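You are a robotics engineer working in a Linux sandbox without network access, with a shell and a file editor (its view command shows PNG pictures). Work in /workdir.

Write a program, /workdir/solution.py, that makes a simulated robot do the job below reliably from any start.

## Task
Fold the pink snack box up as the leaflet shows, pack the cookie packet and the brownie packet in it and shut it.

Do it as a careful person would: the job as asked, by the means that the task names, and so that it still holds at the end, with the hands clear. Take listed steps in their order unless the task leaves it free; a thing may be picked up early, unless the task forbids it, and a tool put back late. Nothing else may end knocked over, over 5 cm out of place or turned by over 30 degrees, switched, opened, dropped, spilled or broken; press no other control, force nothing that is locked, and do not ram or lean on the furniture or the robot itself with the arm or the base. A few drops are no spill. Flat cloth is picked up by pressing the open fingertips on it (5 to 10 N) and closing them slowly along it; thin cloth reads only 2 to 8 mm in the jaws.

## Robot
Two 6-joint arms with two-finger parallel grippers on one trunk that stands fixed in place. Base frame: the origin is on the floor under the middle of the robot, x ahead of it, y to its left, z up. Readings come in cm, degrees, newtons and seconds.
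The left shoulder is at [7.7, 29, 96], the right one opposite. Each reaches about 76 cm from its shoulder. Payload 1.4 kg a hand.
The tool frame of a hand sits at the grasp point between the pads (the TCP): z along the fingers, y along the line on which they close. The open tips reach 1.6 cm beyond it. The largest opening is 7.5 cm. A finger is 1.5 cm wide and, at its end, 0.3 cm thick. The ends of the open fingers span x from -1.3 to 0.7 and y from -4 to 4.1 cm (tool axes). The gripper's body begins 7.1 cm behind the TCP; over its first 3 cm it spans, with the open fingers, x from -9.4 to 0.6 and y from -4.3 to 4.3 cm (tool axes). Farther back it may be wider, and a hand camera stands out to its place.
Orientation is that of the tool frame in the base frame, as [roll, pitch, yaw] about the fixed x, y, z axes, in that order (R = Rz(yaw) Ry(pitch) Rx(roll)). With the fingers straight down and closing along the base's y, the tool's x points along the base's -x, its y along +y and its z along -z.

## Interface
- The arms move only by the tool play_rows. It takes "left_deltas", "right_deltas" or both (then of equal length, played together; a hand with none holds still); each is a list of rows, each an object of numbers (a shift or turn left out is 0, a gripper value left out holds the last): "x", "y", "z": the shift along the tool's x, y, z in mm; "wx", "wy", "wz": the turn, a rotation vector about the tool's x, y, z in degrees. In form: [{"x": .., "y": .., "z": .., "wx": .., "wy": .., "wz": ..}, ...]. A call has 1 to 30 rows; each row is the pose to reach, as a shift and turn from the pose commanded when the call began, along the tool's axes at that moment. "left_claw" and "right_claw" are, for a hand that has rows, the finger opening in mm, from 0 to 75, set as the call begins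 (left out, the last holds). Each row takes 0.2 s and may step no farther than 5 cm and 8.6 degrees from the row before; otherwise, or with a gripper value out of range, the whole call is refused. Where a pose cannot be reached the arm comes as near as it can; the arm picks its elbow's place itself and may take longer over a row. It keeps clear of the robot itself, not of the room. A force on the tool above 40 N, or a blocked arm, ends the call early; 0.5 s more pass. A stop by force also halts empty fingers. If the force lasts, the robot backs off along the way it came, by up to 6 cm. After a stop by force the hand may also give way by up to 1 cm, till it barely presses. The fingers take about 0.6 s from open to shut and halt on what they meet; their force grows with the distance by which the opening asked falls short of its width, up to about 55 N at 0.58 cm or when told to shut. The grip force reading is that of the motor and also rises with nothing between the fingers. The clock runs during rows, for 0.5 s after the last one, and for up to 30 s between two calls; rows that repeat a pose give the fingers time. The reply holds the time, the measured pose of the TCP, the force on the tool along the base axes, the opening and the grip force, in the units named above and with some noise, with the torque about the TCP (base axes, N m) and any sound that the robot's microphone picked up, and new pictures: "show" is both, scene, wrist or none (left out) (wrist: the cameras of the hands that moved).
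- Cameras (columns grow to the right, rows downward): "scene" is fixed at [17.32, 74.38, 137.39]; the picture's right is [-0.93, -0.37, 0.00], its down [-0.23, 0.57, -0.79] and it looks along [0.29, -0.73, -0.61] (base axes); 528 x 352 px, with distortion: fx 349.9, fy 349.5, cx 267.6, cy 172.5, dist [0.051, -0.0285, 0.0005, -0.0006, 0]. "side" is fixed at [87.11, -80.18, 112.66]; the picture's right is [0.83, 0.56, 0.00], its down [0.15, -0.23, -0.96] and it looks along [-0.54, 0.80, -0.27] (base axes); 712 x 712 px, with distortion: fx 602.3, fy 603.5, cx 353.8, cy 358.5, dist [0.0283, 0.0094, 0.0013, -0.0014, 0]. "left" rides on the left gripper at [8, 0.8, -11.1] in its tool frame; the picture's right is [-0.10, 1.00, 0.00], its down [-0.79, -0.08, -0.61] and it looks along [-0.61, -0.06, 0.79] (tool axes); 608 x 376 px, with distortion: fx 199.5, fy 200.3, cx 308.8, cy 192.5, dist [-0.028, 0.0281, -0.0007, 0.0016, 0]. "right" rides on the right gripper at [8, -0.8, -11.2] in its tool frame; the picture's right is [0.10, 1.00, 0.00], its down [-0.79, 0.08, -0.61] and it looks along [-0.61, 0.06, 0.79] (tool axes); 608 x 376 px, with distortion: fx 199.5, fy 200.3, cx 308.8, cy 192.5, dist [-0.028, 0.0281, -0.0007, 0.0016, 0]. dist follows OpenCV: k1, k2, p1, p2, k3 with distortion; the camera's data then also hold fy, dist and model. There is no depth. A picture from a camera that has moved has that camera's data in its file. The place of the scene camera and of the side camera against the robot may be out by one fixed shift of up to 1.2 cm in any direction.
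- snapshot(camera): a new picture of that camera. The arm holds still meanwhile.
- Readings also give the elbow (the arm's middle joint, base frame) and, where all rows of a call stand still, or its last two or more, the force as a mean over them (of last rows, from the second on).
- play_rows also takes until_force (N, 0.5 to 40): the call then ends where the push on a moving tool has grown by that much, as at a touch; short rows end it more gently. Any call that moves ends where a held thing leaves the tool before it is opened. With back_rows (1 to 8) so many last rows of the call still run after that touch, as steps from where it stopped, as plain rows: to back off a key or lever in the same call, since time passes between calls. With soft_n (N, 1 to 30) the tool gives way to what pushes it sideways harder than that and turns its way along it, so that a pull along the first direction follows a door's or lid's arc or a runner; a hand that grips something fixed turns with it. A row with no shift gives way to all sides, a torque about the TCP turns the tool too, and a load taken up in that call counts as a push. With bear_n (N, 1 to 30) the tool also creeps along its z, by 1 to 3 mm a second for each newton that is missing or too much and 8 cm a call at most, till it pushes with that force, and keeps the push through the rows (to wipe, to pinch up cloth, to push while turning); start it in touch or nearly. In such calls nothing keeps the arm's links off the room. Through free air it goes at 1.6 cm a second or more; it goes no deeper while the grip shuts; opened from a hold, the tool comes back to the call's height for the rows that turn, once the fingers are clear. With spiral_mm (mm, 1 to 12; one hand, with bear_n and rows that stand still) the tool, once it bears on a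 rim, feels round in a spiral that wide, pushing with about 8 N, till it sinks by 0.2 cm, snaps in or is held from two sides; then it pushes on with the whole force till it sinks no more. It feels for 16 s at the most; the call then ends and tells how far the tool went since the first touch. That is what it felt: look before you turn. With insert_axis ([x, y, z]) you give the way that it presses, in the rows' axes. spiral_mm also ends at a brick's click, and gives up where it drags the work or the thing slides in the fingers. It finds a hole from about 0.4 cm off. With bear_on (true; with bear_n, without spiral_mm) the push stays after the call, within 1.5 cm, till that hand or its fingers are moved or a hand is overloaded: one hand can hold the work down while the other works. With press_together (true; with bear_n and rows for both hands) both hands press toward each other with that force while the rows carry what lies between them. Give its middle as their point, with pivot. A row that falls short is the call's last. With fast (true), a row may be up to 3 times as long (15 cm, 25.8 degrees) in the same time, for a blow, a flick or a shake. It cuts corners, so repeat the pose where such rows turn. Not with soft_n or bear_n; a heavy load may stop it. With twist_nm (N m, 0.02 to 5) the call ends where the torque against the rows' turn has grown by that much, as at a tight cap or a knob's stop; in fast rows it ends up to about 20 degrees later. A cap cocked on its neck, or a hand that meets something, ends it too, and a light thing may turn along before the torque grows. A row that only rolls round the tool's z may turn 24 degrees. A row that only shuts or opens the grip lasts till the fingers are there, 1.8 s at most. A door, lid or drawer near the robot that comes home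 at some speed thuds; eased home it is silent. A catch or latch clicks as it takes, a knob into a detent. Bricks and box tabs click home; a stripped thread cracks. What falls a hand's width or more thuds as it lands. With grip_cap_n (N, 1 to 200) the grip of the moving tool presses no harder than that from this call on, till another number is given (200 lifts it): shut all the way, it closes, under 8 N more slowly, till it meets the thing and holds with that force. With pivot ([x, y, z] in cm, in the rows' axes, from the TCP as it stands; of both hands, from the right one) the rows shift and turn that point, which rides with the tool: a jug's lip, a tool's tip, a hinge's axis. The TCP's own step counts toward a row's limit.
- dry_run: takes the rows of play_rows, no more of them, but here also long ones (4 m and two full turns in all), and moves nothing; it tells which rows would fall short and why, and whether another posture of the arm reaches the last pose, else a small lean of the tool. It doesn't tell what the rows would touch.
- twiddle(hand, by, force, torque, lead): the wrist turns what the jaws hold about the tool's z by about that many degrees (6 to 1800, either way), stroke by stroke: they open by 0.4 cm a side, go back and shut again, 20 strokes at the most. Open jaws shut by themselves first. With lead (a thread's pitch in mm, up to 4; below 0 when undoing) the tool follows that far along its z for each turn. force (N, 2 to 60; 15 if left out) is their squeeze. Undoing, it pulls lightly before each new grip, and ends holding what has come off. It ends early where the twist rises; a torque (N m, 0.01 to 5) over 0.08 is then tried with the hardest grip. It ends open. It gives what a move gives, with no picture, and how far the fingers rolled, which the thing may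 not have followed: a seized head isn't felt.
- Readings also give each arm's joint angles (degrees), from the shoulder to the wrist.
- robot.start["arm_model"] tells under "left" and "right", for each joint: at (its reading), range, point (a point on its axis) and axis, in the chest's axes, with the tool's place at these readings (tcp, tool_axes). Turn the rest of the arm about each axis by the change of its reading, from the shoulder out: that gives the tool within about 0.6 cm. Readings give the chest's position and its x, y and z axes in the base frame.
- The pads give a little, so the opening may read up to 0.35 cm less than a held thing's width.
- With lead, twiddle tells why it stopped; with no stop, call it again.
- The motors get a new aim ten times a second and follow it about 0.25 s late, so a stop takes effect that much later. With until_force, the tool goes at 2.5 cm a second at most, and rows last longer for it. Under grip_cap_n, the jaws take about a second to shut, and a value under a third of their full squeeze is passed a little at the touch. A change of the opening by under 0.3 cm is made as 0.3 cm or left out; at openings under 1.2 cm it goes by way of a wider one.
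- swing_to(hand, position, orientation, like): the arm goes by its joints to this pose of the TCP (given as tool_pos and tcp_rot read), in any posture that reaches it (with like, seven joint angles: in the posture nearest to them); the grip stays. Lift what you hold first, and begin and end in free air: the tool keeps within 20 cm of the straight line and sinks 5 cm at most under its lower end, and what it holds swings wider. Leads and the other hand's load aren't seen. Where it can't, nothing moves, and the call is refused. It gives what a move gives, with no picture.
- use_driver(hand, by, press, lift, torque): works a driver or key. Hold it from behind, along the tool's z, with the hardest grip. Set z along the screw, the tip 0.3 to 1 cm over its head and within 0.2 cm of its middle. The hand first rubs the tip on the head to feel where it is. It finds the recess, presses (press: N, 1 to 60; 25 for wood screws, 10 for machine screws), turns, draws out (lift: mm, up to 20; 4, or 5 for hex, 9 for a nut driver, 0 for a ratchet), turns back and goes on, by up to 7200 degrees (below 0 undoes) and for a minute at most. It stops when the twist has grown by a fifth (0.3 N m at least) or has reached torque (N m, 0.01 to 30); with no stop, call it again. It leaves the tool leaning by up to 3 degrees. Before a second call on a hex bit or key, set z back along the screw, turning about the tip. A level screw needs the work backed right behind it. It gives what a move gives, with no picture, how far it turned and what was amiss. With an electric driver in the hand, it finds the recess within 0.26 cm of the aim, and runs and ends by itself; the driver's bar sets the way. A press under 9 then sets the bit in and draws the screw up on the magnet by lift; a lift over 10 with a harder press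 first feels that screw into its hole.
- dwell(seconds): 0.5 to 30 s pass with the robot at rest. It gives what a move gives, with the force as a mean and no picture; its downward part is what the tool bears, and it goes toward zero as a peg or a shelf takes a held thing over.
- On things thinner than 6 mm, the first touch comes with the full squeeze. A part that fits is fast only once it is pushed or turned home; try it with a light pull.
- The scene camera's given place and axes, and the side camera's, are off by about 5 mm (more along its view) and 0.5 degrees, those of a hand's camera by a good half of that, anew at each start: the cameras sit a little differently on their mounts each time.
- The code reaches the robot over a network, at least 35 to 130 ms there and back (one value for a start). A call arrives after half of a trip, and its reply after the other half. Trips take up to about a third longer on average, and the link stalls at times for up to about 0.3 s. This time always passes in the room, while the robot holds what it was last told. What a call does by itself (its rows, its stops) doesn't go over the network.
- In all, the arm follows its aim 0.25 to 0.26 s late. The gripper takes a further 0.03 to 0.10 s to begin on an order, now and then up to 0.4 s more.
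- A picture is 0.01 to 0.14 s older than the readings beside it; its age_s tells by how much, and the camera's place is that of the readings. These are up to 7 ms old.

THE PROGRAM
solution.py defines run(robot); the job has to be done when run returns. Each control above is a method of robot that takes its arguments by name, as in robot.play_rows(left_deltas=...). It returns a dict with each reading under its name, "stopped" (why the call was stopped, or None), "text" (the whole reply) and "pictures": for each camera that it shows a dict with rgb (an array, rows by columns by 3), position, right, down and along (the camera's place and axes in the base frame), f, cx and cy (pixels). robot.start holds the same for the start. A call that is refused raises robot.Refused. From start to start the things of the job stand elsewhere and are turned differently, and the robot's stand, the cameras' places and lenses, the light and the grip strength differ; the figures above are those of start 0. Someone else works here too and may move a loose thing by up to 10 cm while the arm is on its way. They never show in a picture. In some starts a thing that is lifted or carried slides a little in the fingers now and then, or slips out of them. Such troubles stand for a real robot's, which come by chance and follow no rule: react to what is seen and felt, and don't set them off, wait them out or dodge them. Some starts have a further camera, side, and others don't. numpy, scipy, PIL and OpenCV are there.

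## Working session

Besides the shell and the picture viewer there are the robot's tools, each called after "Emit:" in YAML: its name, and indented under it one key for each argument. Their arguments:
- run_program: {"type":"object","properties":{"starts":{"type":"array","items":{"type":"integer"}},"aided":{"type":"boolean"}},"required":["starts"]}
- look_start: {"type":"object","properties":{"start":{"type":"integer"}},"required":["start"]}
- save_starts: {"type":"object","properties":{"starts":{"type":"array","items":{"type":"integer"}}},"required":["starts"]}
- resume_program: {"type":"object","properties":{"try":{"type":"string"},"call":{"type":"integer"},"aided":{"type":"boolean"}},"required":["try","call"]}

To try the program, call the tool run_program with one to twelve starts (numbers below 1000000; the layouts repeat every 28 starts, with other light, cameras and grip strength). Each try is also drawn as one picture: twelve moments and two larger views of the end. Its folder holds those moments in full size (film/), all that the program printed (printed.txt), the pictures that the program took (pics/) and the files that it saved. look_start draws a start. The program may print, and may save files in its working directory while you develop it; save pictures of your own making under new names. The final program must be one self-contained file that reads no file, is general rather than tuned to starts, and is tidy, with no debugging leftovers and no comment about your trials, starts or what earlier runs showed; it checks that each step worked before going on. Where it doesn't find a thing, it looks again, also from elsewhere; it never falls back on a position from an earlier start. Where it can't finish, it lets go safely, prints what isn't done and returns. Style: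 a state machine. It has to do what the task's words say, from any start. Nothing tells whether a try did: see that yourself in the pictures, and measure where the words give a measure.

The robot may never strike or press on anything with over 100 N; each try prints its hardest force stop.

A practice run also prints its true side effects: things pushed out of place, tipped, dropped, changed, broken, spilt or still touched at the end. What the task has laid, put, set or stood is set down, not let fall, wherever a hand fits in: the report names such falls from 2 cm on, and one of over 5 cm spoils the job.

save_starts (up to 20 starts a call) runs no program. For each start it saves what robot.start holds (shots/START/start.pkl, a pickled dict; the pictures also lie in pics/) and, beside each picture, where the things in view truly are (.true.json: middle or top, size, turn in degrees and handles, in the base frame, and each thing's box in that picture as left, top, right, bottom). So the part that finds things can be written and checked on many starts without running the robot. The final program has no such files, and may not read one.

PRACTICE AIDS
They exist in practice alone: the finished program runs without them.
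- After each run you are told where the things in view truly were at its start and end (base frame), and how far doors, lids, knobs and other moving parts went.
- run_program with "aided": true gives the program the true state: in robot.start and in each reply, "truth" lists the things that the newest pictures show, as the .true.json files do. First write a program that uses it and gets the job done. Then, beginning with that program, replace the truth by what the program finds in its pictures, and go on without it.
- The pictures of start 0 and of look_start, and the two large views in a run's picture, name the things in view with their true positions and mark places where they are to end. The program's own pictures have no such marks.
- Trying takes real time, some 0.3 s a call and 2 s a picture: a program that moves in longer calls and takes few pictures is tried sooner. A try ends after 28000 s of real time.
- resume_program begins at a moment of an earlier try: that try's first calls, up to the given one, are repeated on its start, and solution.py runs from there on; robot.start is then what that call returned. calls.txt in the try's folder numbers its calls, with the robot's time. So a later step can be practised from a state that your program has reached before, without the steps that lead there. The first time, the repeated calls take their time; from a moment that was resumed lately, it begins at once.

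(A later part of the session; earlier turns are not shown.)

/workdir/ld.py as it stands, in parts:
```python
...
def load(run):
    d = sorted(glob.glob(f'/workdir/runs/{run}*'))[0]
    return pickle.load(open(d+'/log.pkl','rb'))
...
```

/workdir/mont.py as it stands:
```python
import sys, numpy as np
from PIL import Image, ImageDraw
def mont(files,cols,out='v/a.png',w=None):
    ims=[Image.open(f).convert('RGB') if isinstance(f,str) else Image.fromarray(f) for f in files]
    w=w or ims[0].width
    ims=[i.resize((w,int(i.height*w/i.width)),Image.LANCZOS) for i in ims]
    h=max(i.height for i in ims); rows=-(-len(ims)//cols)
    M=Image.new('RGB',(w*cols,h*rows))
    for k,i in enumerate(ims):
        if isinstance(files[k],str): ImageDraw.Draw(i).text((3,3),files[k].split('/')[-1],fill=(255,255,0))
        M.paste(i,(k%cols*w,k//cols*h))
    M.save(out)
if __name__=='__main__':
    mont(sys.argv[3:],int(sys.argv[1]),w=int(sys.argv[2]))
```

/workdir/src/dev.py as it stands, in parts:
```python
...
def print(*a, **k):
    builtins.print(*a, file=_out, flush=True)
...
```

```bash
cd /workdir && cat src/kin.py; cat mk.sh; cat fake.py; cat runs/020_start25/out.txt; ls runs/020_start25 runs/020_start25/film
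```

```text
import collections
import functools
import itertools
import math
import time

import cv2
import numpy as np
from scipy.spatial.distance import cdist
from scipy.spatial.transform import Rotation

UP = np.array([0.0, 0.0, 1.0])


def unit(v):
    v = np.asarray(v, float)
    return v / np.linalg.norm(v)


def cos(deg):
    return math.cos(math.radians(deg))


def sin(deg):
    return math.sin(math.radians(deg))


def cross(a, b):
    return np.array([a[1] * b[2] - a[2] * b[1], a[2] * b[0] - a[0] * b[2], a[0] * b[1] - a[1] * b[0]])


def rot(axis, deg):
    return Rotation.from_rotvec(unit(axis) * math.radians(deg)).as_matrix()


def pose(R=None, p=(0, 0, 0)):
    T = np.eye(4)
    if R is not None:
        T[:3, :3] = R
    T[:3, 3] = p
    return T


def inv(T):
    return pose(T[:3, :3].T, -T[:3, :3].T @ T[:3, 3])


def apply(T, P):
    return np.asarray(P, float) @ T[:3, :3].T + T[:3, 3]


def turn_of(R):
    return np.degrees(Rotation.from_matrix(R).as_rotvec())


def from_turn(w):
    return Rotation.from_rotvec(np.radians(w)).as_matrix()


def aim(z, x):
    """Tool axes with the fingers along z and the camera side as near to x as may be."""
    z = unit(z)
    x = unit(np.asarray(x, float) - z * np.dot(x, z))
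    return np.column_stack([x, cross(z, x), z])


def blend(A, B, s):
    R = A[:3, :3] @ from_turn(s * turn_of(A[:3, :3].T @ B[:3, :3]))
    return pose(R, A[:3, 3] + s * (B[:3, 3] - A[:3, 3]))


BASE = {'left': np.array([6.0, 30.0, 96.0]), 'right': np.array([6.0, -30.0, 96.0])}
UPPER, FORE, FORE_BEND, LINK4, LINK6, TOOL_OFF = 26.4, 25.22, 13.77, 7.4, 16.65, 4.4
LIMITS = np.array([[-148, 173], [-88, 118], [2, 175], [-88, 88], [2, 178], [-118, 118]], float)


def solve_arm(side, T):
    """Joint angles (base, shoulder, elbow, pitch, swing, roll), the spare reach and the link points."""
    x, z, p = T[:3, 0], T[:3, 2], T[:3, 3]
    W = p - TOOL_OFF * x - LINK6 * z - BASE[side]
    a = math.atan2(W[1], W[0])
    r = np.array([math.cos(a), math.sin(a), 0.0])
    n = np.array([-r[1], r[0], 0.0])
    swing = math.asin(np.clip(z @ n, -1, 1))
    dip = math.atan2(-z[2], z @ r)
    d = math.cos(dip) * r - math.sin(dip) * UP
    P = W - LINK4 * d - 2.0 * r
    u, v = P @ r, P[2]
    L = math.hypot(u, v)
    spare = UPPER + FORE - L
    c = np.clip((L * L - UPPER ** 2 - FORE ** 2) / (2 * UPPER * FORE), -1, 1)
    bend = math.acos(c)
    lean = math.atan2(u, v) - math.atan2(FORE * math.sin(bend), UPPER + FORE * c)
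    q2, q3 = math.degrees(lean), math.degrees(bend) + FORE_BEND
    q4 = math.degrees(dip) + 90 - q2 - q3
    x0 = cross(n, d)
    q6 = math.degrees(math.atan2(cross(x0, x) @ z, x0 @ x))
    q = np.array([math.degrees(a), q2, q3, q4, 90 + math.degrees(swing), q6])
    S = BASE[side] + 2.0 * r
    elbow = S + UPPER * (math.sin(lean) * r + math.cos(lean) * UP)
    return q, spare, np.array([S, elbow, S + P, BASE[side] + W])


def forward(side, q):
    """Tool pose at these joint angles, and the Jacobian there (metres and radians)."""
    a, q2, q3, q4, q5, q6 = np.radians(q)
    r = np.array([math.cos(a), math.sin(a), 0.0])
    n = np.array([-r[1], r[0], 0.0])
    S = BASE[side] + 2.0 * r
    E = S + UPPER * (math.sin(q2) * r + math.cos(q2) * UP)
    b = q2 + q3 - math.radians(FORE_BEND)
    P = E + FORE * (math.sin(b) * r + math.cos(b) * UP)
    dip = q2 + q3 + q4 - math.pi / 2
    d = math.cos(dip) * r - math.sin(dip) * UP
    W = P + LINK4 * d
    z = math.sin(q5) * d - math.cos(q5) * n
    x0 = cross(n, d)
    x = math.cos(q6) * x0 + math.sin(q6) * cross(z, x0)
    T = pose(np.column_stack([x, cross(z, x), z]), W + TOOL_OFF * x + LINK6 * z)
    axes = np.array([UP, n, n, n, -x0, z])
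    points = np.array([BASE[side], S, E, P, W, W])
    return T, np.vstack([np.cross(axes, T[:3, 3] - points).T / 100, axes.T])


def slack(side, T):
    """How far the pose is from the arm's limits, in degrees (below 0: out of reach)."""
    q, spare, _ = solve_arm(side, T)
    m = min((q - LIMITS[:, 0]).min(), (LIMITS[:, 1] - q).min())
    return min(m, (spare - 0.3) * 10)


def read_pose(reply, side):
    R = Rotation.from_euler('xyz', reply[side + '_tcp_rot'], degrees=True).as_matrix()
    return pose(R, reply[side + '_tool_pos'])
#!/bin/bash
# mk.sh [STOP_AT [RESUME_AS]] ; extra experiment file in $X
cat src/kin.py src/model.py src/see.py src/arm.py src/job.py src/devv.py src/dev.py $X > solution.py
[ -n "$1" ] && echo "STOP_AT = '$1'" >> solution.py
[ -n "$2" ] && echo "RESUME_AS = '$2'" >> solution.py
python3 -m py_compile solution.py
# kinematic stand-in: checks that a program runs and that its poses are reachable
import pickle, sys, json, numpy as np, os
os.environ.setdefault('ST', sys.argv[1])
import solution as S
from scipy.spatial.transform import Rotation
class Fake:
    def __init__(s,st):
        s.start=pickle.load(open(f'shots/{st}/start.pkl','rb'))
        s.start['truth']=json.load(open(f'shots/{st}/pics/000_scene.true.json'))['things']
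        s.r=dict(s.start); s.T={h:S.read_pose(s.r,h) for h in S.BASE}; s.t=0; s.n=0
        s.lens={h:S.inv(s.T[h])@S.View(h,s.r['pictures'][h]).given for h in S.BASE}
    def rep(s):
        for h,T in s.T.items(): s.r[h+'_tool_pos']=T[:3,3].tolist(); s.r[h+'_tcp_rot']=Rotation.from_matrix(T[:3,:3]).as_euler('xyz',degrees=True).tolist()
        s.r['time']=s.t; s.n+=1; return dict(s.r)
    def play_rows(s,**k):
        P={}
        for h in S.BASE:
            if h+'_deltas' in k:
                P[h]=[s.T[h]@S.pose(S.from_turn([r['wx'],r['wy'],r['wz']]),np.array([r['x'],r['y'],r['z']])/10) for r in k[h+'_deltas']]
                w=min(P[h],key=lambda T:S.slack(h,T))
                if S.slack(h,w)<2: print('call',s.n+1,h,'slack',round(S.slack(h,w),1),S.solve_arm(h,w)[0].round())
                s.T[h]=P[h][-1]; n=len(P[h])
            if h+'_claw' in k: s.r[h+'_gripper_width']=max(k[h+'_claw']/10, 0.2)
        g=99;lo=99;sh=99
        for i in range(n):
            a,b=(S.arm_balls(h,P[h][i] if h in P else s.T[h],s.r[h+'_gripper_width']) for h in S.BASE)
            g=min(g,(np.linalg.norm(a[:,None,:3]-b[None,:,:3],axis=-1)-a[:,3:]-b[:,3]).min())
            c=np.vstack([a[48:-8],b[48:-8]]); lo=min(lo,(c[:,2]-c[:,3]-76).min())
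            sh=min(sh,(np.hypot(np.maximum(c[:,0]-14,0),np.maximum(c[:,2]-89.5,0))-c[:,3]).min())
        if g<1 or lo<0.5 or sh<1.5: print('call',s.n+1,'arms gap %.1f table %.1f shelf %.1f'%(g,lo,sh))
        s.t+=0.2*n+0.6; return s.rep()
    def swing_to(s,hand,position,orientation):
        s.T[hand]=S.pose(Rotation.from_euler('xyz',orientation,degrees=True).as_matrix(),position); return s.rep()
    def snapshot(s,camera):
        p=dict(s.start['pictures'][camera]); p['rgb']=p['rgb']*0; s.t+=0.2
        if camera in S.BASE:
            C=s.T[camera]@s.lens[camera]; p.update(position=C[:3,3],right=C[:3,0],down=C[:3,1],along=C[:3,2])
        s.n+=1; return dict(pictures={camera:p},text='',stopped=None,truth=s.start['truth'])
    def dwell(s,seconds): s.t+=seconds; return s.rep()
S.Arm.give=lambda *a:0
S.Arm.lag=lambda *a:np.zeros(6)
def touch(self,side,step,way=None): self.move({side:step}); return 0.0
S.Rig.touch=touch
S.Rig.look=lambda g,*c,**k:({'share':1.0,'seen':np.full(17,30.),'agreed':np.full(17,30.)},[g.view(x) for x in c])
if __name__=="__main__":
    f=Fake(int(sys.argv[1])%28); S.run(f); print("time",round(f.t),"calls",f.n)
resume /workdir/runs/019_start25/ck_151_fold_side.key 0.05
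side [ 0.    0.26 -0.97] 0 50
153 look  r 0.80 n156 d 0.6,-0.6,-0.4  
155 carried l -5.0,-6.0,4.3 F 1,0,0 w 0.24 F=88 B=74 efR=91 efL=95 ebL=95 oL=9 box=43.5,-0.5,-89,t9,z77.7
156 under r 17.9,-0.2,-3.1 F 1,0,0 w 0.0 ebR=90 box=43.5,-0.5,-89,t10,z77.7
157 carried l -4.6,-5.5,4.9 F -1,-0,-1 w 0.24 F=84 oR=9 tR=4 iR=4 oL=2 box=44.1,-0.9,-89,t3,z76.6
159 outer r 10.0,0.1,9.9 F -1,0,-1 w 0.0 F=87 B=75 oR=77 tR=7 iR=6 wR=1 oL=1 box=44.1,-0.6,-89
160 roll 0 r 8.1,0.2,9.9 F -1,0,-1 w 1.49 lid=9 oR=89 tR=6 iR=5
161 roll 25 r 6.6,0.2,9.8 F -2,1,-3 w 2.99 ebR=92 oR=90 tR=14 iR=13
162 roll 50 r 4.9,0.2,8.8 F -1,1,-3 w 4.49 efR=92 ebR=94 tR=37 iR=14
163 roll 75 r 3.9,0.2,7.1 F 1,0,-3 w 5.6 efR=91 ebR=100 tR=60
164 roll 110 r 4.4,0.2,4.7 F 1,1,-5 w 5.21 ebR=95 tR=45 iR=65
165 roll 128 r 5.2,0.2,3.8 F 1,1,-6 w 4.22 B=76 ebR=89 oR=88 tR=39 iR=89
166 STOP stopped in row 3 (right hand): the held thing left the tool; the commanded pose is now the measured one
166 roll 145 r 5.2,0.3,3.5 F 0,-1,4 w 3.62 tR=34 iR=99
167 roll 158 r 6.1,0.3,3.3 F 2,2,-8 w 2.84 B=77 oR=89 tR=33 iR=108
168 roll 169 r 6.8,0.4,3.4 F 2,2,-8 w 2.28 B=78 tR=34 iR=113
169 squeezed r 7.3,0.4,3.4 F -0,2,-7 w 1.99 B=79 tR=39
171 look  r+l 0.43 n236 d 0.5,-0.4,-1.2 efR=86/91 tR=46/40 iR=123/114 wR=12/1 
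172 opened r 7.3,1.0,3.2 F 0,-0,-5 w 2.96 F=86 B=82 lid=6 efR=90 oR=88 tR=42 iR=105 wR=-3 box=44.3,-0.6,-89,t1,z76.2
== 172 t432 -> None F=86 B=82 lid=6 efR=90 ebR=89 oR=88 tR=42 iR=105 wR=-3 efL=95 ebL=95 oL=1 box=44.3,-0.6,-89,t1,z76.2
runs/020_start25:
calls.txt
ck_172_None.key
ck_172_None.pkl
film
film.png
log.pkl
o153_right.jpg
o171_left.jpg
o171_right.jpg
out.txt
pics
printed.txt
solution.py

runs/020_start25/film:
00_150s.png
01_172s.png
02_183s.png
03_204s.png
04_232s.png
05_258s.png
06_274s.png
07_309s.png
08_342s.png
09_388s.png
10_409s.png
11_432s.png
```

```bash
cd /workdir && ls runs/020_start25/pics | tail; python3 mont.py 2 800 runs/020_start25/film/11_432s.png $(ls runs/020_start25/pics/*.png | tail -2)
```

```text
194_right.json
194_right.png
212_right.json
212_right.png
213_left.json
213_left.png
```

View /workdir/v/a.png

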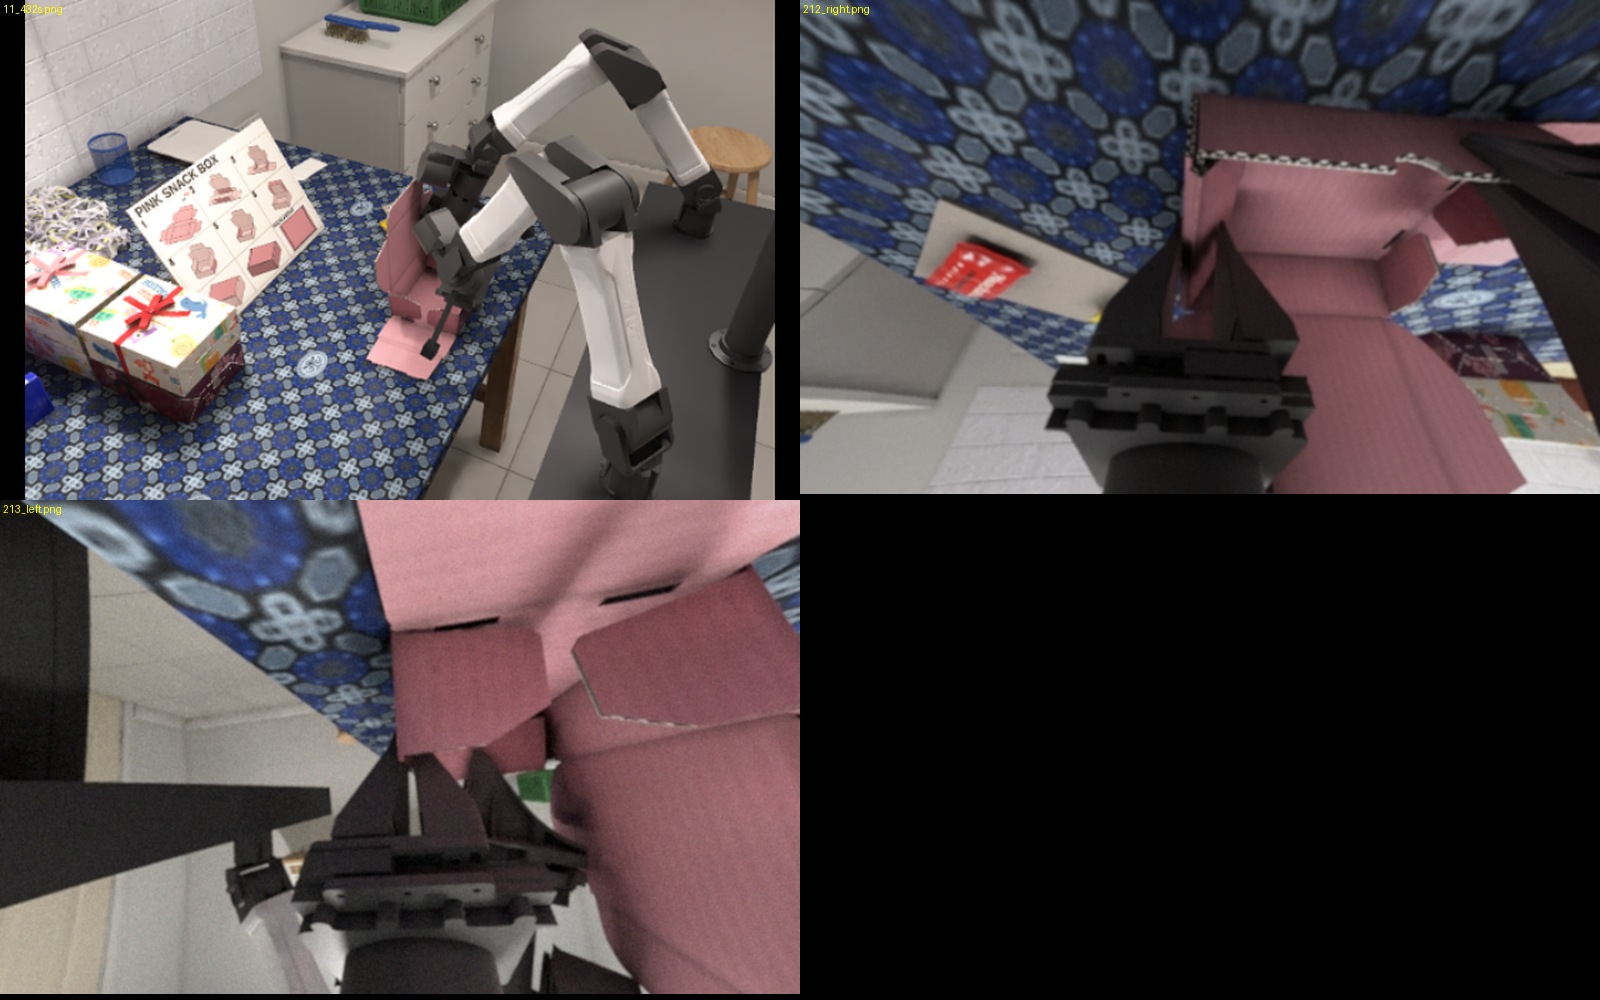

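```bash
cd /workdir && cat runs/018_start25/out.txt; cat runs/019_start25/out.txt
```

```text
resume /workdir/runs/017_start25/ck_052_prop_lid.key 0.05
54 carried l -8.9,-9.8,4.6 F 0,1,-1 w 0.2 F=-4 ebR=1 efL=80 box=40.8,5.6,-94,t17,z79.6
55 under r 8.5,18.6,-4.2 F -1,1,0 w 7.02 box=40.9,5.6,-94,t17,z79.7
56 carried l -8.7,-9.1,4.8 F -0,-0,1 w 0.2 F=0 wR=1 efL=84 box=41.4,5.2,-95,t11,z78.8
57 carried l -10.8,-9.1,4.1 F 1,0,1 w 0.2 wR=2 efL=59 box=41.5,5.7,-95,t11,z78.8
61 look  l 0.55 n145 d 0.3,-0.1,0.2 efL=52/55 tip 10/9
== 62 t120 -> raise_front ebR=1 wR=2 efL=55 oL=1 box=41.6,5.6,-95,t9,z78.5
64 press l -3.2,-9.0,-0.6 F 0,-3,-10 w 0.0 F=11 B=5 lid=2 efR=1 ebR=0 wR=5 oL=0 box=42.4,5.9,-93,t11,z77.3
65 tipped 88 r 8.6,-1.5,22.9 F -1,-0,-0 w 7.03 F=90 B=6 lid=3 wR=3 box=36.4,6.2,-93,t90,z82.3
70 look  l 0.91 n120 d 0.2,0.5,-0.0 F=40/36 tip 8/9
== 71 t152 -> raise_back F=36 efR=1 wR=2 efL=55 box=42.4,6.0,-93,t9,z77.2
73 press l -15.7,1.6,-1.0 F 0,-2,-13 w 0.0 ebL=2 oL=2 tL=3 iL=3 box=42.3,6.1,-93,t8,z78.0
74 look  l 0.49 n141 d 0.4,0.2,-1.2 F=32 B=14/0 lid=-9/0 wR=13/2 efL=50/55 
75 forked r 8.6,4.9,11.8 F -2,1,-0 w 7.02 ebL=1 oL=0 tL=0 iL=1 box=42.3,6.0,-93
79 look  l+r 0.65 n123 d 0.4,0.1,-1.5 B=128/-0 
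== 80 t189 -> set_back F=36 wR=1 efL=55 ebL=1 iL=1 box=42.3,6.0,-93
83 rod r 6.5,2.5,10.6 F -1,-0,-1 w 0.0 
85 held r 7.1,-3.7,4.5 F -2,-0,-1 w 0.0 
88 look  r 0.66 n85 d 0.2,-0.3,-0.5 B=109/-0 
== 89 t230 -> take_front F=36 efR=1 efL=55 ebL=1 iL=1 box=42.3,6.0,-93
route right lack 0.25
91 look  r 0.57 n85 d 0.4,-0.2,-0.6 B=109/-0 wR=38 
93 scooped r 4.1,-5.5,5.6 F -2,3,-3 w 4.56 F=71 tL=-1 box=42.3,5.9,-93
94 shut r 4.1,-5.8,5.5 F -2,4,-3 w 0.23 F=90
98 look  l+r 0.54 n267 d 0.5,-0.1,-0.5 B=108/0 wR=17 
== 99 t271 -> fold_ears F=90 efR=1 efL=55 ebL=1 tL=-1 box=42.4,6.0,-92
shift to [ 44.   0. -90.]
102 carried r 3.9,-5.7,6.0 F 0,-1,0 w 0.23 F=86 B=2 efR=0 box=44.0,0.5,-88,t2,z76.4
104 look  r 0.62 n80 d 0.4,-0.2,-0.7 B=108/0 wR=-4 
 plan fold_ear l cost 4.5 worst 4/5 2.6 strain 0.0 ball 48 gap 0.0 wingL [-10  58  93   5  27 -26]
106 look  l 0.48 n116 d 0.6,-0.1,-0.9 B=107/0 wR=-3 
108 swept l -5.5,2.4,1.4 F 1,-0,-0 w 0.0 F=88 B=0 box=43.5,0.2,-88
112 look  l 0.81 n104 d 0.6,0.1,-0.8 B=107/-0 wR=-4 ebL=99/1 
112 rest l -10.6,4.2,11.0 F -0,0,1 w 0.0 box=43.5,0.1,-88
114 look  l 0.74 n100 d 0.7,0.2,-0.0 B=125/0 ebL=84/1 
116 swept l -4.7,-4.0,2.5 F 1,-1,-1 w 0.0 efL=154 tL=0
120 look  l 0.54 n137 d 0.4,-0.1,-0.7 B=124/0 ebL=85/1 
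120 rest l -13.3,-3.5,11.8 F 1,-0,-1 w 0.0 efL=93
== 121 t360 -> hand_over F=88 efL=93 ebL=1 box=43.5,0.1,-88
 plan plan_grip l cost 11.5 worst 0/3 11.4 strain 0.0 ball 59 gap -1.6 lid [-28  27 123   3  53  52]
123 look  l 0.40 n84 d 0.1,-0.0,-2.5 F=116/88 B=135/-0 ebL=84/1 
125 round l -5.2,-3.8,4.0 F 0,-1,-1 w 2.6 efL=92 box=43.4,0.1,-88
126 shut l -5.0,-4.3,3.8 F -1,-0,-0 w 0.0 
127 look  l 0.47 n100 d 0.5,-0.1,-0.5 B=136/-0 ebL=117/1 
== 128 t390 -> None F=88 efL=91 ebL=1 box=43.4,0.1,-88
resume /workdir/runs/018_start25/ck_071_raise_back.key 0.04
73 press l -0.2,-0.5,-0.8 F -0,-1,-11 w 0.0 F=36 B=12 lid=5 efR=1 wR=10 efL=55 box=42.5,6.0,-92
74 look  l 0.89 n94 d 0.2,0.4,-1.2 F=39/36 
75 forked r 9.0,5.7,11.9 F -3,-1,-0 w 7.03 B=93 lid=7 wR=4
80 look  l 0.90 n135 d 0.3,0.5,-1.2  
== 81 t174 -> set_back F=36 B=41 lid=1 efR=1 wR=1 efL=55 box=42.5,6.0,-92
83 press l -15.6,1.6,0.3 F 0,-0,-14 w 0.0 
 plan set_back r cost 6.0 worst 0/5 3.7 strain 0.0 ball 71 gap -0.0 table [ 12  79  52  -8 158  28]
86 rod r 6.9,3.3,10.4 F -1,-1,-1 w 0.0 B=107 lid=5 wR=2 ebL=-1 tL=-1 iL=1 box=42.4,6.0,-93
88 held r 6.6,-3.3,5.3 F -1,-1,-2 w 0.0 lid=23 ebR=-8 wR=1 efL=53 ebL=-8
91 look  r 0.78 n162 d 0.5,0.1,-0.0 F=38 B=89 lid=2/10 
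== 92 t218 -> take_front lid=10 ebR=-1 wR=1 efL=53 ebL=-1 tL=-1 iL=1 box=42.4,6.0,-93
94 look  r 0.96 n108 d 0.4,0.1,0.2 B=82 lid=8 wR=-2/1 efL=55/53 
96 scooped r 4.0,-5.5,5.6 F -1,3,-3 w 4.57 F=69 B=80
97 shut r 4.1,-5.7,5.5 F -1,3,-3 w 0.23 F=89 box=42.5,6.0,-92
101 look  l+r 0.81 n240 d 0.4,0.1,-0.8  
== 102 t241 -> fold_ears F=89 B=80 lid=10 efR=1 efL=53 ebL=-1 tL=-1 iL=1 box=42.6,6.0,-92
shift to [ 44.   0. -90.]
105 carried r 3.9,-6.0,6.0 F -1,-0,-1 w 0.23 F=86 box=43.8,0.2,-89,t2,z76.3
107 look  r 0.67 n78 d 0.5,-0.1,-1.3  
109 look  l 0.81 n110 d 0.6,0.1,-1.3  
111 swept l -4.6,4.6,2.5 F 0,0,1 w 0.0 F=88 B=74 ebL=159 tL=0 iL=0 box=43.3,-0.3,-88
115 look  l 0.77 n189 d 0.6,0.5,-1.0  
115 rest l -7.9,0.3,13.1 F -0,0,-1 w 0.0 B=73 ebL=96
117 look  l 0.96 n132 d 0.5,0.3,-1.0 lid=9 
119 swept l -4.9,-4.3,2.4 F 1,-1,-0 w 0.0 efL=160
123 look  l 0.91 n157 d 0.4,0.0,-1.0  
123 rest l -11.6,-0.1,12.8 F 1,-0,-3 w 0.0 efL=95 box=43.3,-0.4,-88
== 124 t314 -> hand_over F=88 B=73 lid=10 efR=1 efL=95 ebL=96 box=43.3,-0.4,-88
126 look  l 0.83 n165 d 0.4,0.0,-1.3  
128 round l -4.2,-6.4,4.0 F 0,0,-0 w 2.6 
129 shut l -4.1,-6.2,4.0 F -0,-0,0 w 0.24 ebL=95 box=43.2,-0.4,-88
130 look  l 0.90 n111 d 0.4,-0.1,-1.5  
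== 134 t332 -> fold_ears F=89 B=73 efR=1 wR=1 efL=95 ebL=95 box=43.3,-0.5,-88
136 look  r 0.97 n88 d 0.4,-0.2,-1.1  
138 swept r 4.9,4.9,2.3 F -0,1,0 w 0.0 B=74 ebR=151
142 look  r 0.95 n101 d 0.4,-0.5,-0.9  
142 rest r 14.7,4.4,11.3 F -1,1,-1 w 0.0 ebR=90
144 look  r 0.84 n182 d 0.6,-0.6,-0.5  
146 swept r 4.8,-3.8,2.6 F -2,-1,-1 w 0.0 efR=152
150 look  r 0.93 n109 d 0.6,-0.6,-0.9  
150 rest r 15.0,-1.9,11.0 F -2,1,-2 w 0.0 efR=91
== 151 t388 -> fold_side F=89 B=74 efR=91 ebR=90 wR=1 efL=95 ebL=95 box=43.3,-0.6,-88
```

```bash
cd /workdir && python3 -c "
import pickle
L=pickle.load(open('runs/020_start25/log.pkl','rb'))
for e in L:
    if e['n'] in (165,166,167,169): print(e['n'], e['text'], '\n', [k for k in e if k not in ('pictures',)] if e['n']==166 else '')
"; cat runs/020_start25/printed.txt | tail -20; cat bench.py
```

```text
165 time: 410.6
left_tool_pos: [37.55, 4.36, 79.42]
left_tcp_rot: [-177.0, 44.5, 92.9]
left_contact_force: [-1.6, 1.1, 7.3]
left_wrist_torque: [-0.28, -0.13, 0.06]
left_gripper_width: 0.24
left_grip_force: 55.9
left_joint angles: [28.1, 30.2, 0.0, 118.1, 7.8, 51.2, -51.6]
left_elbow: [19.5, 22.79, 118.8]
right_tool_pos: [43.42, -8.06, 81.47]
right_tcp_rot: [178.0, 15.1, 177.1]
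right_contact_force: [-1.1, 0.1, 9.4]
right_wrist_torque: [0.19, 0.06, 0.04]
right_gripper_width: 4.22
right_grip_force: 0.3
right_joint angles: [29.8, 38.4, 0.0, 90.7, 37.0, 96.4, 31.7]
right_elbow: [21.97, -20.81, 116.68]
right joints allow a turn about the tool's z of: [80.0, -150.0]
chest position: [0.01, -0.02, 95.98]
chest axes: [[1.0, 0.0, 0.0002], [0.0, 1.0, 0.0], [-0.0002, 0.0, 1.0]] 
 
166 time: 412.2
left_tool_pos: [37.57, 4.22, 79.58]
left_tcp_rot: [-176.8, 45.0, 92.9]
left_contact_force: [-1.5, 0.4, 2.3]
left_wrist_torque: [-0.06, -0.16, 0.09]
left_gripper_width: 0.24
left_grip_force: 56.2
left_joint angles: [28.1, 30.2, 0.0, 118.0, 7.6, 50.6, -51.6]
left_elbow: [19.5, 22.79, 118.8]
right_tool_pos: [43.46, -7.77, 81.22]
right_tcp_rot: [177.1, 15.4, 176.9]
right_contact_force: [-0.2, 0.3, 2.6]
right_wrist_torque: [0.04, -0.03, 0.0]
right_gripper_width: 3.62
right_grip_force: 0.8
right_joint angles: [29.9, 38.5, 0.0, 91.3, 35.6, 95.8, 31.9]
right_elbow: [21.97, -20.81, 116.68]
right joints allow a turn about the tool's z of: [80.0, -150.0]
chest position: [0.02, -0.02, 95.98]
chest axes: [[1.0, 0.0, 0.0002], [0.0, 1.0, 0.0], [-0.0002, 0.0, 1.0]]
stopped in row 3 (right hand): the held thing left the tool; the commanded pose is now the measured one 
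 ['stopped', 'text', 'time', 'left_tool_pos', 'left_tcp_rot', 'left_contact_force', 'left_wrist_torque', 'left_gripper_width', 'left_grip_force', 'left_joint angles', 'left_elbow', 'right_tool_pos', 'right_tcp_rot', 'right_contact_force', 'right_wrist_torque', 'right_gripper_width', 'right_grip_force', 'right_joint angles', 'right_elbow', "right joints allow a turn about the tool's z of", 'chest position', 'chest axes', 'stopped in row 3 (right hand)', 'truth', 'call', 'n', 'wall', 'cmd', 'x', 'P']
167 time: 413.7
left_tool_pos: [37.59, 4.21, 79.59]
left_tcp_rot: [-176.9, 45.1, 92.8]
left_contact_force: [-0.4, 0.0, 0.0]
left_wrist_torque: [-0.14, -0.01, 0.08]
left_gripper_width: 0.24
left_grip_force: 55.9
left_joint angles: [28.1, 30.2, 0.0, 118.0, 7.6, 50.7, -51.6]
left_elbow: [19.5, 22.79, 118.8]
right_tool_pos: [43.5, -8.25, 80.95]
right_tcp_rot: [177.4, 15.7, 176.9]
right_contact_force: [-1.4, 3.1, 12.6]
right_wrist_torque: [0.2, 0.02, -0.12]
right_gripper_width: 2.84
right_grip_force: 12.2
right_joint angles: [29.5, 38.3, 0.0, 92.4, 34.6, 96.1, 31.4]
right_elbow: [21.99, -21.0, 116.69]
right joints allow a turn about the tool's z of: [90.0, -150.0]
chest position: [0.01, -0.01, 95.98]
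chest axes: [[1.0, 0.0, 0.0002], [0.0, 1.0, -0.0001], [-0.0002, 0.0001, 1.0]] 
 
169 time: 416.6
left_tool_pos: [37.59, 4.2, 79.59]
left_tcp_rot: [-176.9, 45.1, 92.8]
left_contact_force: [0.2, -0.5, 0.4]
left_mean force: [-0.41, 0.0, 0.21]
left_wrist_torque: [-0.05, -0.06, 0.08]
left_gripper_width: 0.24
left_grip_force: 56.5
left_joint angles: [28.1, 30.2, 0.0, 118.0, 7.6, 50.7, -51.6]
left_elbow: [19.5, 22.79, 118.8]
right_tool_pos: [43.58, -8.53, 81.11]
right_tcp_rot: [176.1, 15.7, 176.4]
right_contact_force: [2.5, 2.0, 5.0]
right_mean force: [1.04, 2.35, 5.96]
right_wrist_torque: [0.11, 0.07, -0.22]
right_gripper_width: 1.99
right_grip_force: 20.1
right_joint angles: [28.7, 37.5, 0.0, 93.5, 33.6, 95.0, 31.0]
right_elbow: [21.8, -21.29, 116.97]
right joints allow a turn about the tool's z of: [90.0, -150.0]
chest position: [0.02, -0.02, 95.98]
chest axes: [[1.0, 0.0, 0.0002], [0.0, 1.0, 0.0], [-0.0002, 0.0, 1.0]] 
 
import sys, os
if len(sys.argv)<2: sys.argv.append('25')
from fake import *
from solution import *
def job_at(place, st=25, **ang):
    f=Fake(st); j=S.Job(S.Spy(f)); j.world.x[World.PLACE]=place
    for k,v in ang.items(): j.world.x[j.world.index(k)]=v
    for h in BASE: j.rig.swing(h, PARK[h])
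    return j
def why(j, side, T, w, frames, other=FAR_AWAY):
    g=j.rig.gaps(side,T,w,frames,other); lack=np.maximum(ROOM-g,0); i=lack.argmax()
    b=arm_balls(side,T,w); pg=panel_gaps(frames,b)[:,i]
    return f"tr {j.rig.trouble(side,T,w,frames,other):.2f} slack {slack(side,T):.0f} ball {i} gap {g[i]:.1f} ({NAMES[pg.argmin()]} {pg.min():.1f}, z {b[i,2]-b[i,3]-76:.1f}) q {solve_arm(side,T)[0].round()}"
```

```bash
cd /workdir && python3 -c "
import json
d=json.load(open('shots/25/pics/000_scene.true.json'))
for t in d['things'][:20]: print(json.dumps(t)[:420])
print([k for k in d])
"; cat runs/020_start25/printed.txt | head; ls start0/pics
```

```text
{"name": "pink snack box", "centre": [45.2, 7.1, 76.1], "size": [17.6, 12.3, 0.3], "yaw": -106.0, "tilt": 0, "foot_top_z": [76.0, 76.3], "box": [236, 199, 318, 258]}
{"name": "cookie packet", "centre": [60.1, -20.4, 77.6], "size": [5.2, 10.0, 2.1], "yaw": -130.0, "tilt": 0, "foot_top_z": [76.6, 78.7], "box": [258, 142, 285, 161]}
{"name": "pink snack box inside", "top": [45.6, 7.0, 76.3], "size": [13.2, 9.6], "yaw": -106.0}
{"name": "brownie packet", "centre": [54.5, -27.2, 77.6], "size": [5.2, 10.0, 2.1], "yaw": -130.0, "tilt": 0, "foot_top_z": [76.6, 78.7], "box": [284, 136, 305, 155]}
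{"name": "pink snack box front wall", "centre": [36.8, 9.5, 76.1], "moves": "turns", "axis": [0.27, 0.96, 0.0], "pivot": [39.3, 8.8, 76.1], "now": 0.0, "shut_open": [90.0, 0.0], "box": [274, 221, 335, 270]}
{"name": "pink snack box right front ear", "centre": [33.8, -1.3, 76.1], "handles": [[33.6, -3.5, 76.1]], "moves": "turns", "axis": [-0.96, 0.27, 0.0], "pivot": [34.3, 1.4, 76.1], "now": -0.0, "shut_open": [90.0, 0.0], "box": [319, 211, 341, 230]}
{"name": "pink snack box left front ear", "centre": [39.9, 20.3, 76.1], "handles": [[40.9, 22.3, 76.1]], "moves": "turns", "axis": [0.96, -0.27, 0.0], "pivot": [39.0, 17.7, 76.1], "now": -0.0, "shut_open": [90.0, 0.0], "box": [259, 258, 290, 280]}
{"name": "pink snack box right outer wall", "centre": [42.1, -3.9, 76.1], "moves": "turns", "axis": [-0.96, 0.27, 0.0], "pivot": [42.8, -1.4, 76.1], "now": 0.0, "shut_open": [90.0, 0.0], "box": [282, 190, 331, 221]}
{"name": "pink snack box right wall top", "centre": [41.2, -6.8, 76.1], "moves": "turns", "axis": [-0.96, 0.27, 0.0], "pivot": [41.3, -6.5, 76.1], "now": 0.0, "shut_open": [90.0, 0.0], "box": [295, 189, 331, 209]}
{"name": "pink snack box left outer wall", "centre": [48.3, 18.2, 76.1], "moves": "turns", "axis": [0.96, -0.27, 0.0], "pivot": [47.6, 15.6, 76.1], "now": 0.0, "shut_open": [90.0, 0.0], "box": [220, 234, 273, 272]}
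{"name": "pink snack box right inner wall", "centre": [40.4, -9.6, 76.1], "handles": [[39.9, -11.4, 76.1]], "moves": "turns", "axis": [-0.96, 0.27, 0.0], "pivot": [41.2, -7.1, 76.1], "now": 0.0, "shut_open": [90.0, 0.0], "box": [297, 181, 341, 208]}
{"name": "pink snack box left wall top", "centre": [49.2, 21.1, 76.1], "moves": "turns", "axis": [0.96, -0.27, 0.0], "pivot": [49.1, 20.7, 76.1], "now": 0.0, "shut_open": [90.0, 0.0], "box": [220, 245, 257, 273]}
{"name": "pink snack box back wall", "centre": [53.7, 4.7, 76.1], "moves": "turns", "axis": [-0.27, -0.96, 0.0], "pivot": [51.1, 5.5, 76.1], "now": -0.0, "shut_open": [90.0, 0.0], "box": [222, 191, 281, 233]}
{"name": "pink snack box left inner wall", "centre": [50.0, 23.9, 76.1], "handles": [[50.5, 25.6, 76.1]], "moves": "turns", "axis": [0.96, -0.27, 0.0], "pivot": [49.2, 21.4, 76.1], "now": 0.0, "shut_open": [90.0, 0.0], "box": [205, 247, 255, 285]}
{"name": "pink snack box right back ear", "centre": [50.5, -6.0, 76.1], "handles": [[49.5, -8.1, 76.1]], "moves": "turns", "axis": [-0.96, 0.27, 0.0], "pivot": [51.4, -3.5, 76.1], "now": 0.0, "shut_open": [90.0, 0.0], "box": [268, 184, 293, 199]}
{"name": "pink snack box left back ear", "centre": [56.6, 15.5, 76.1], "handles": [[56.8, 17.8, 76.1]], "moves": "turns", "axis": [0.96, -0.27, 0.0], "pivot": [56.1, 12.9, 76.1], "now": 0.0, "shut_open": [90.0, 0.0], "box": [210, 223, 236, 244]}
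['time_s', 'things']
000_left.json
000_left.png
000_right.json
000_right.png
000_scene.json
000_scene.png
000_side.json
000_side.png
```

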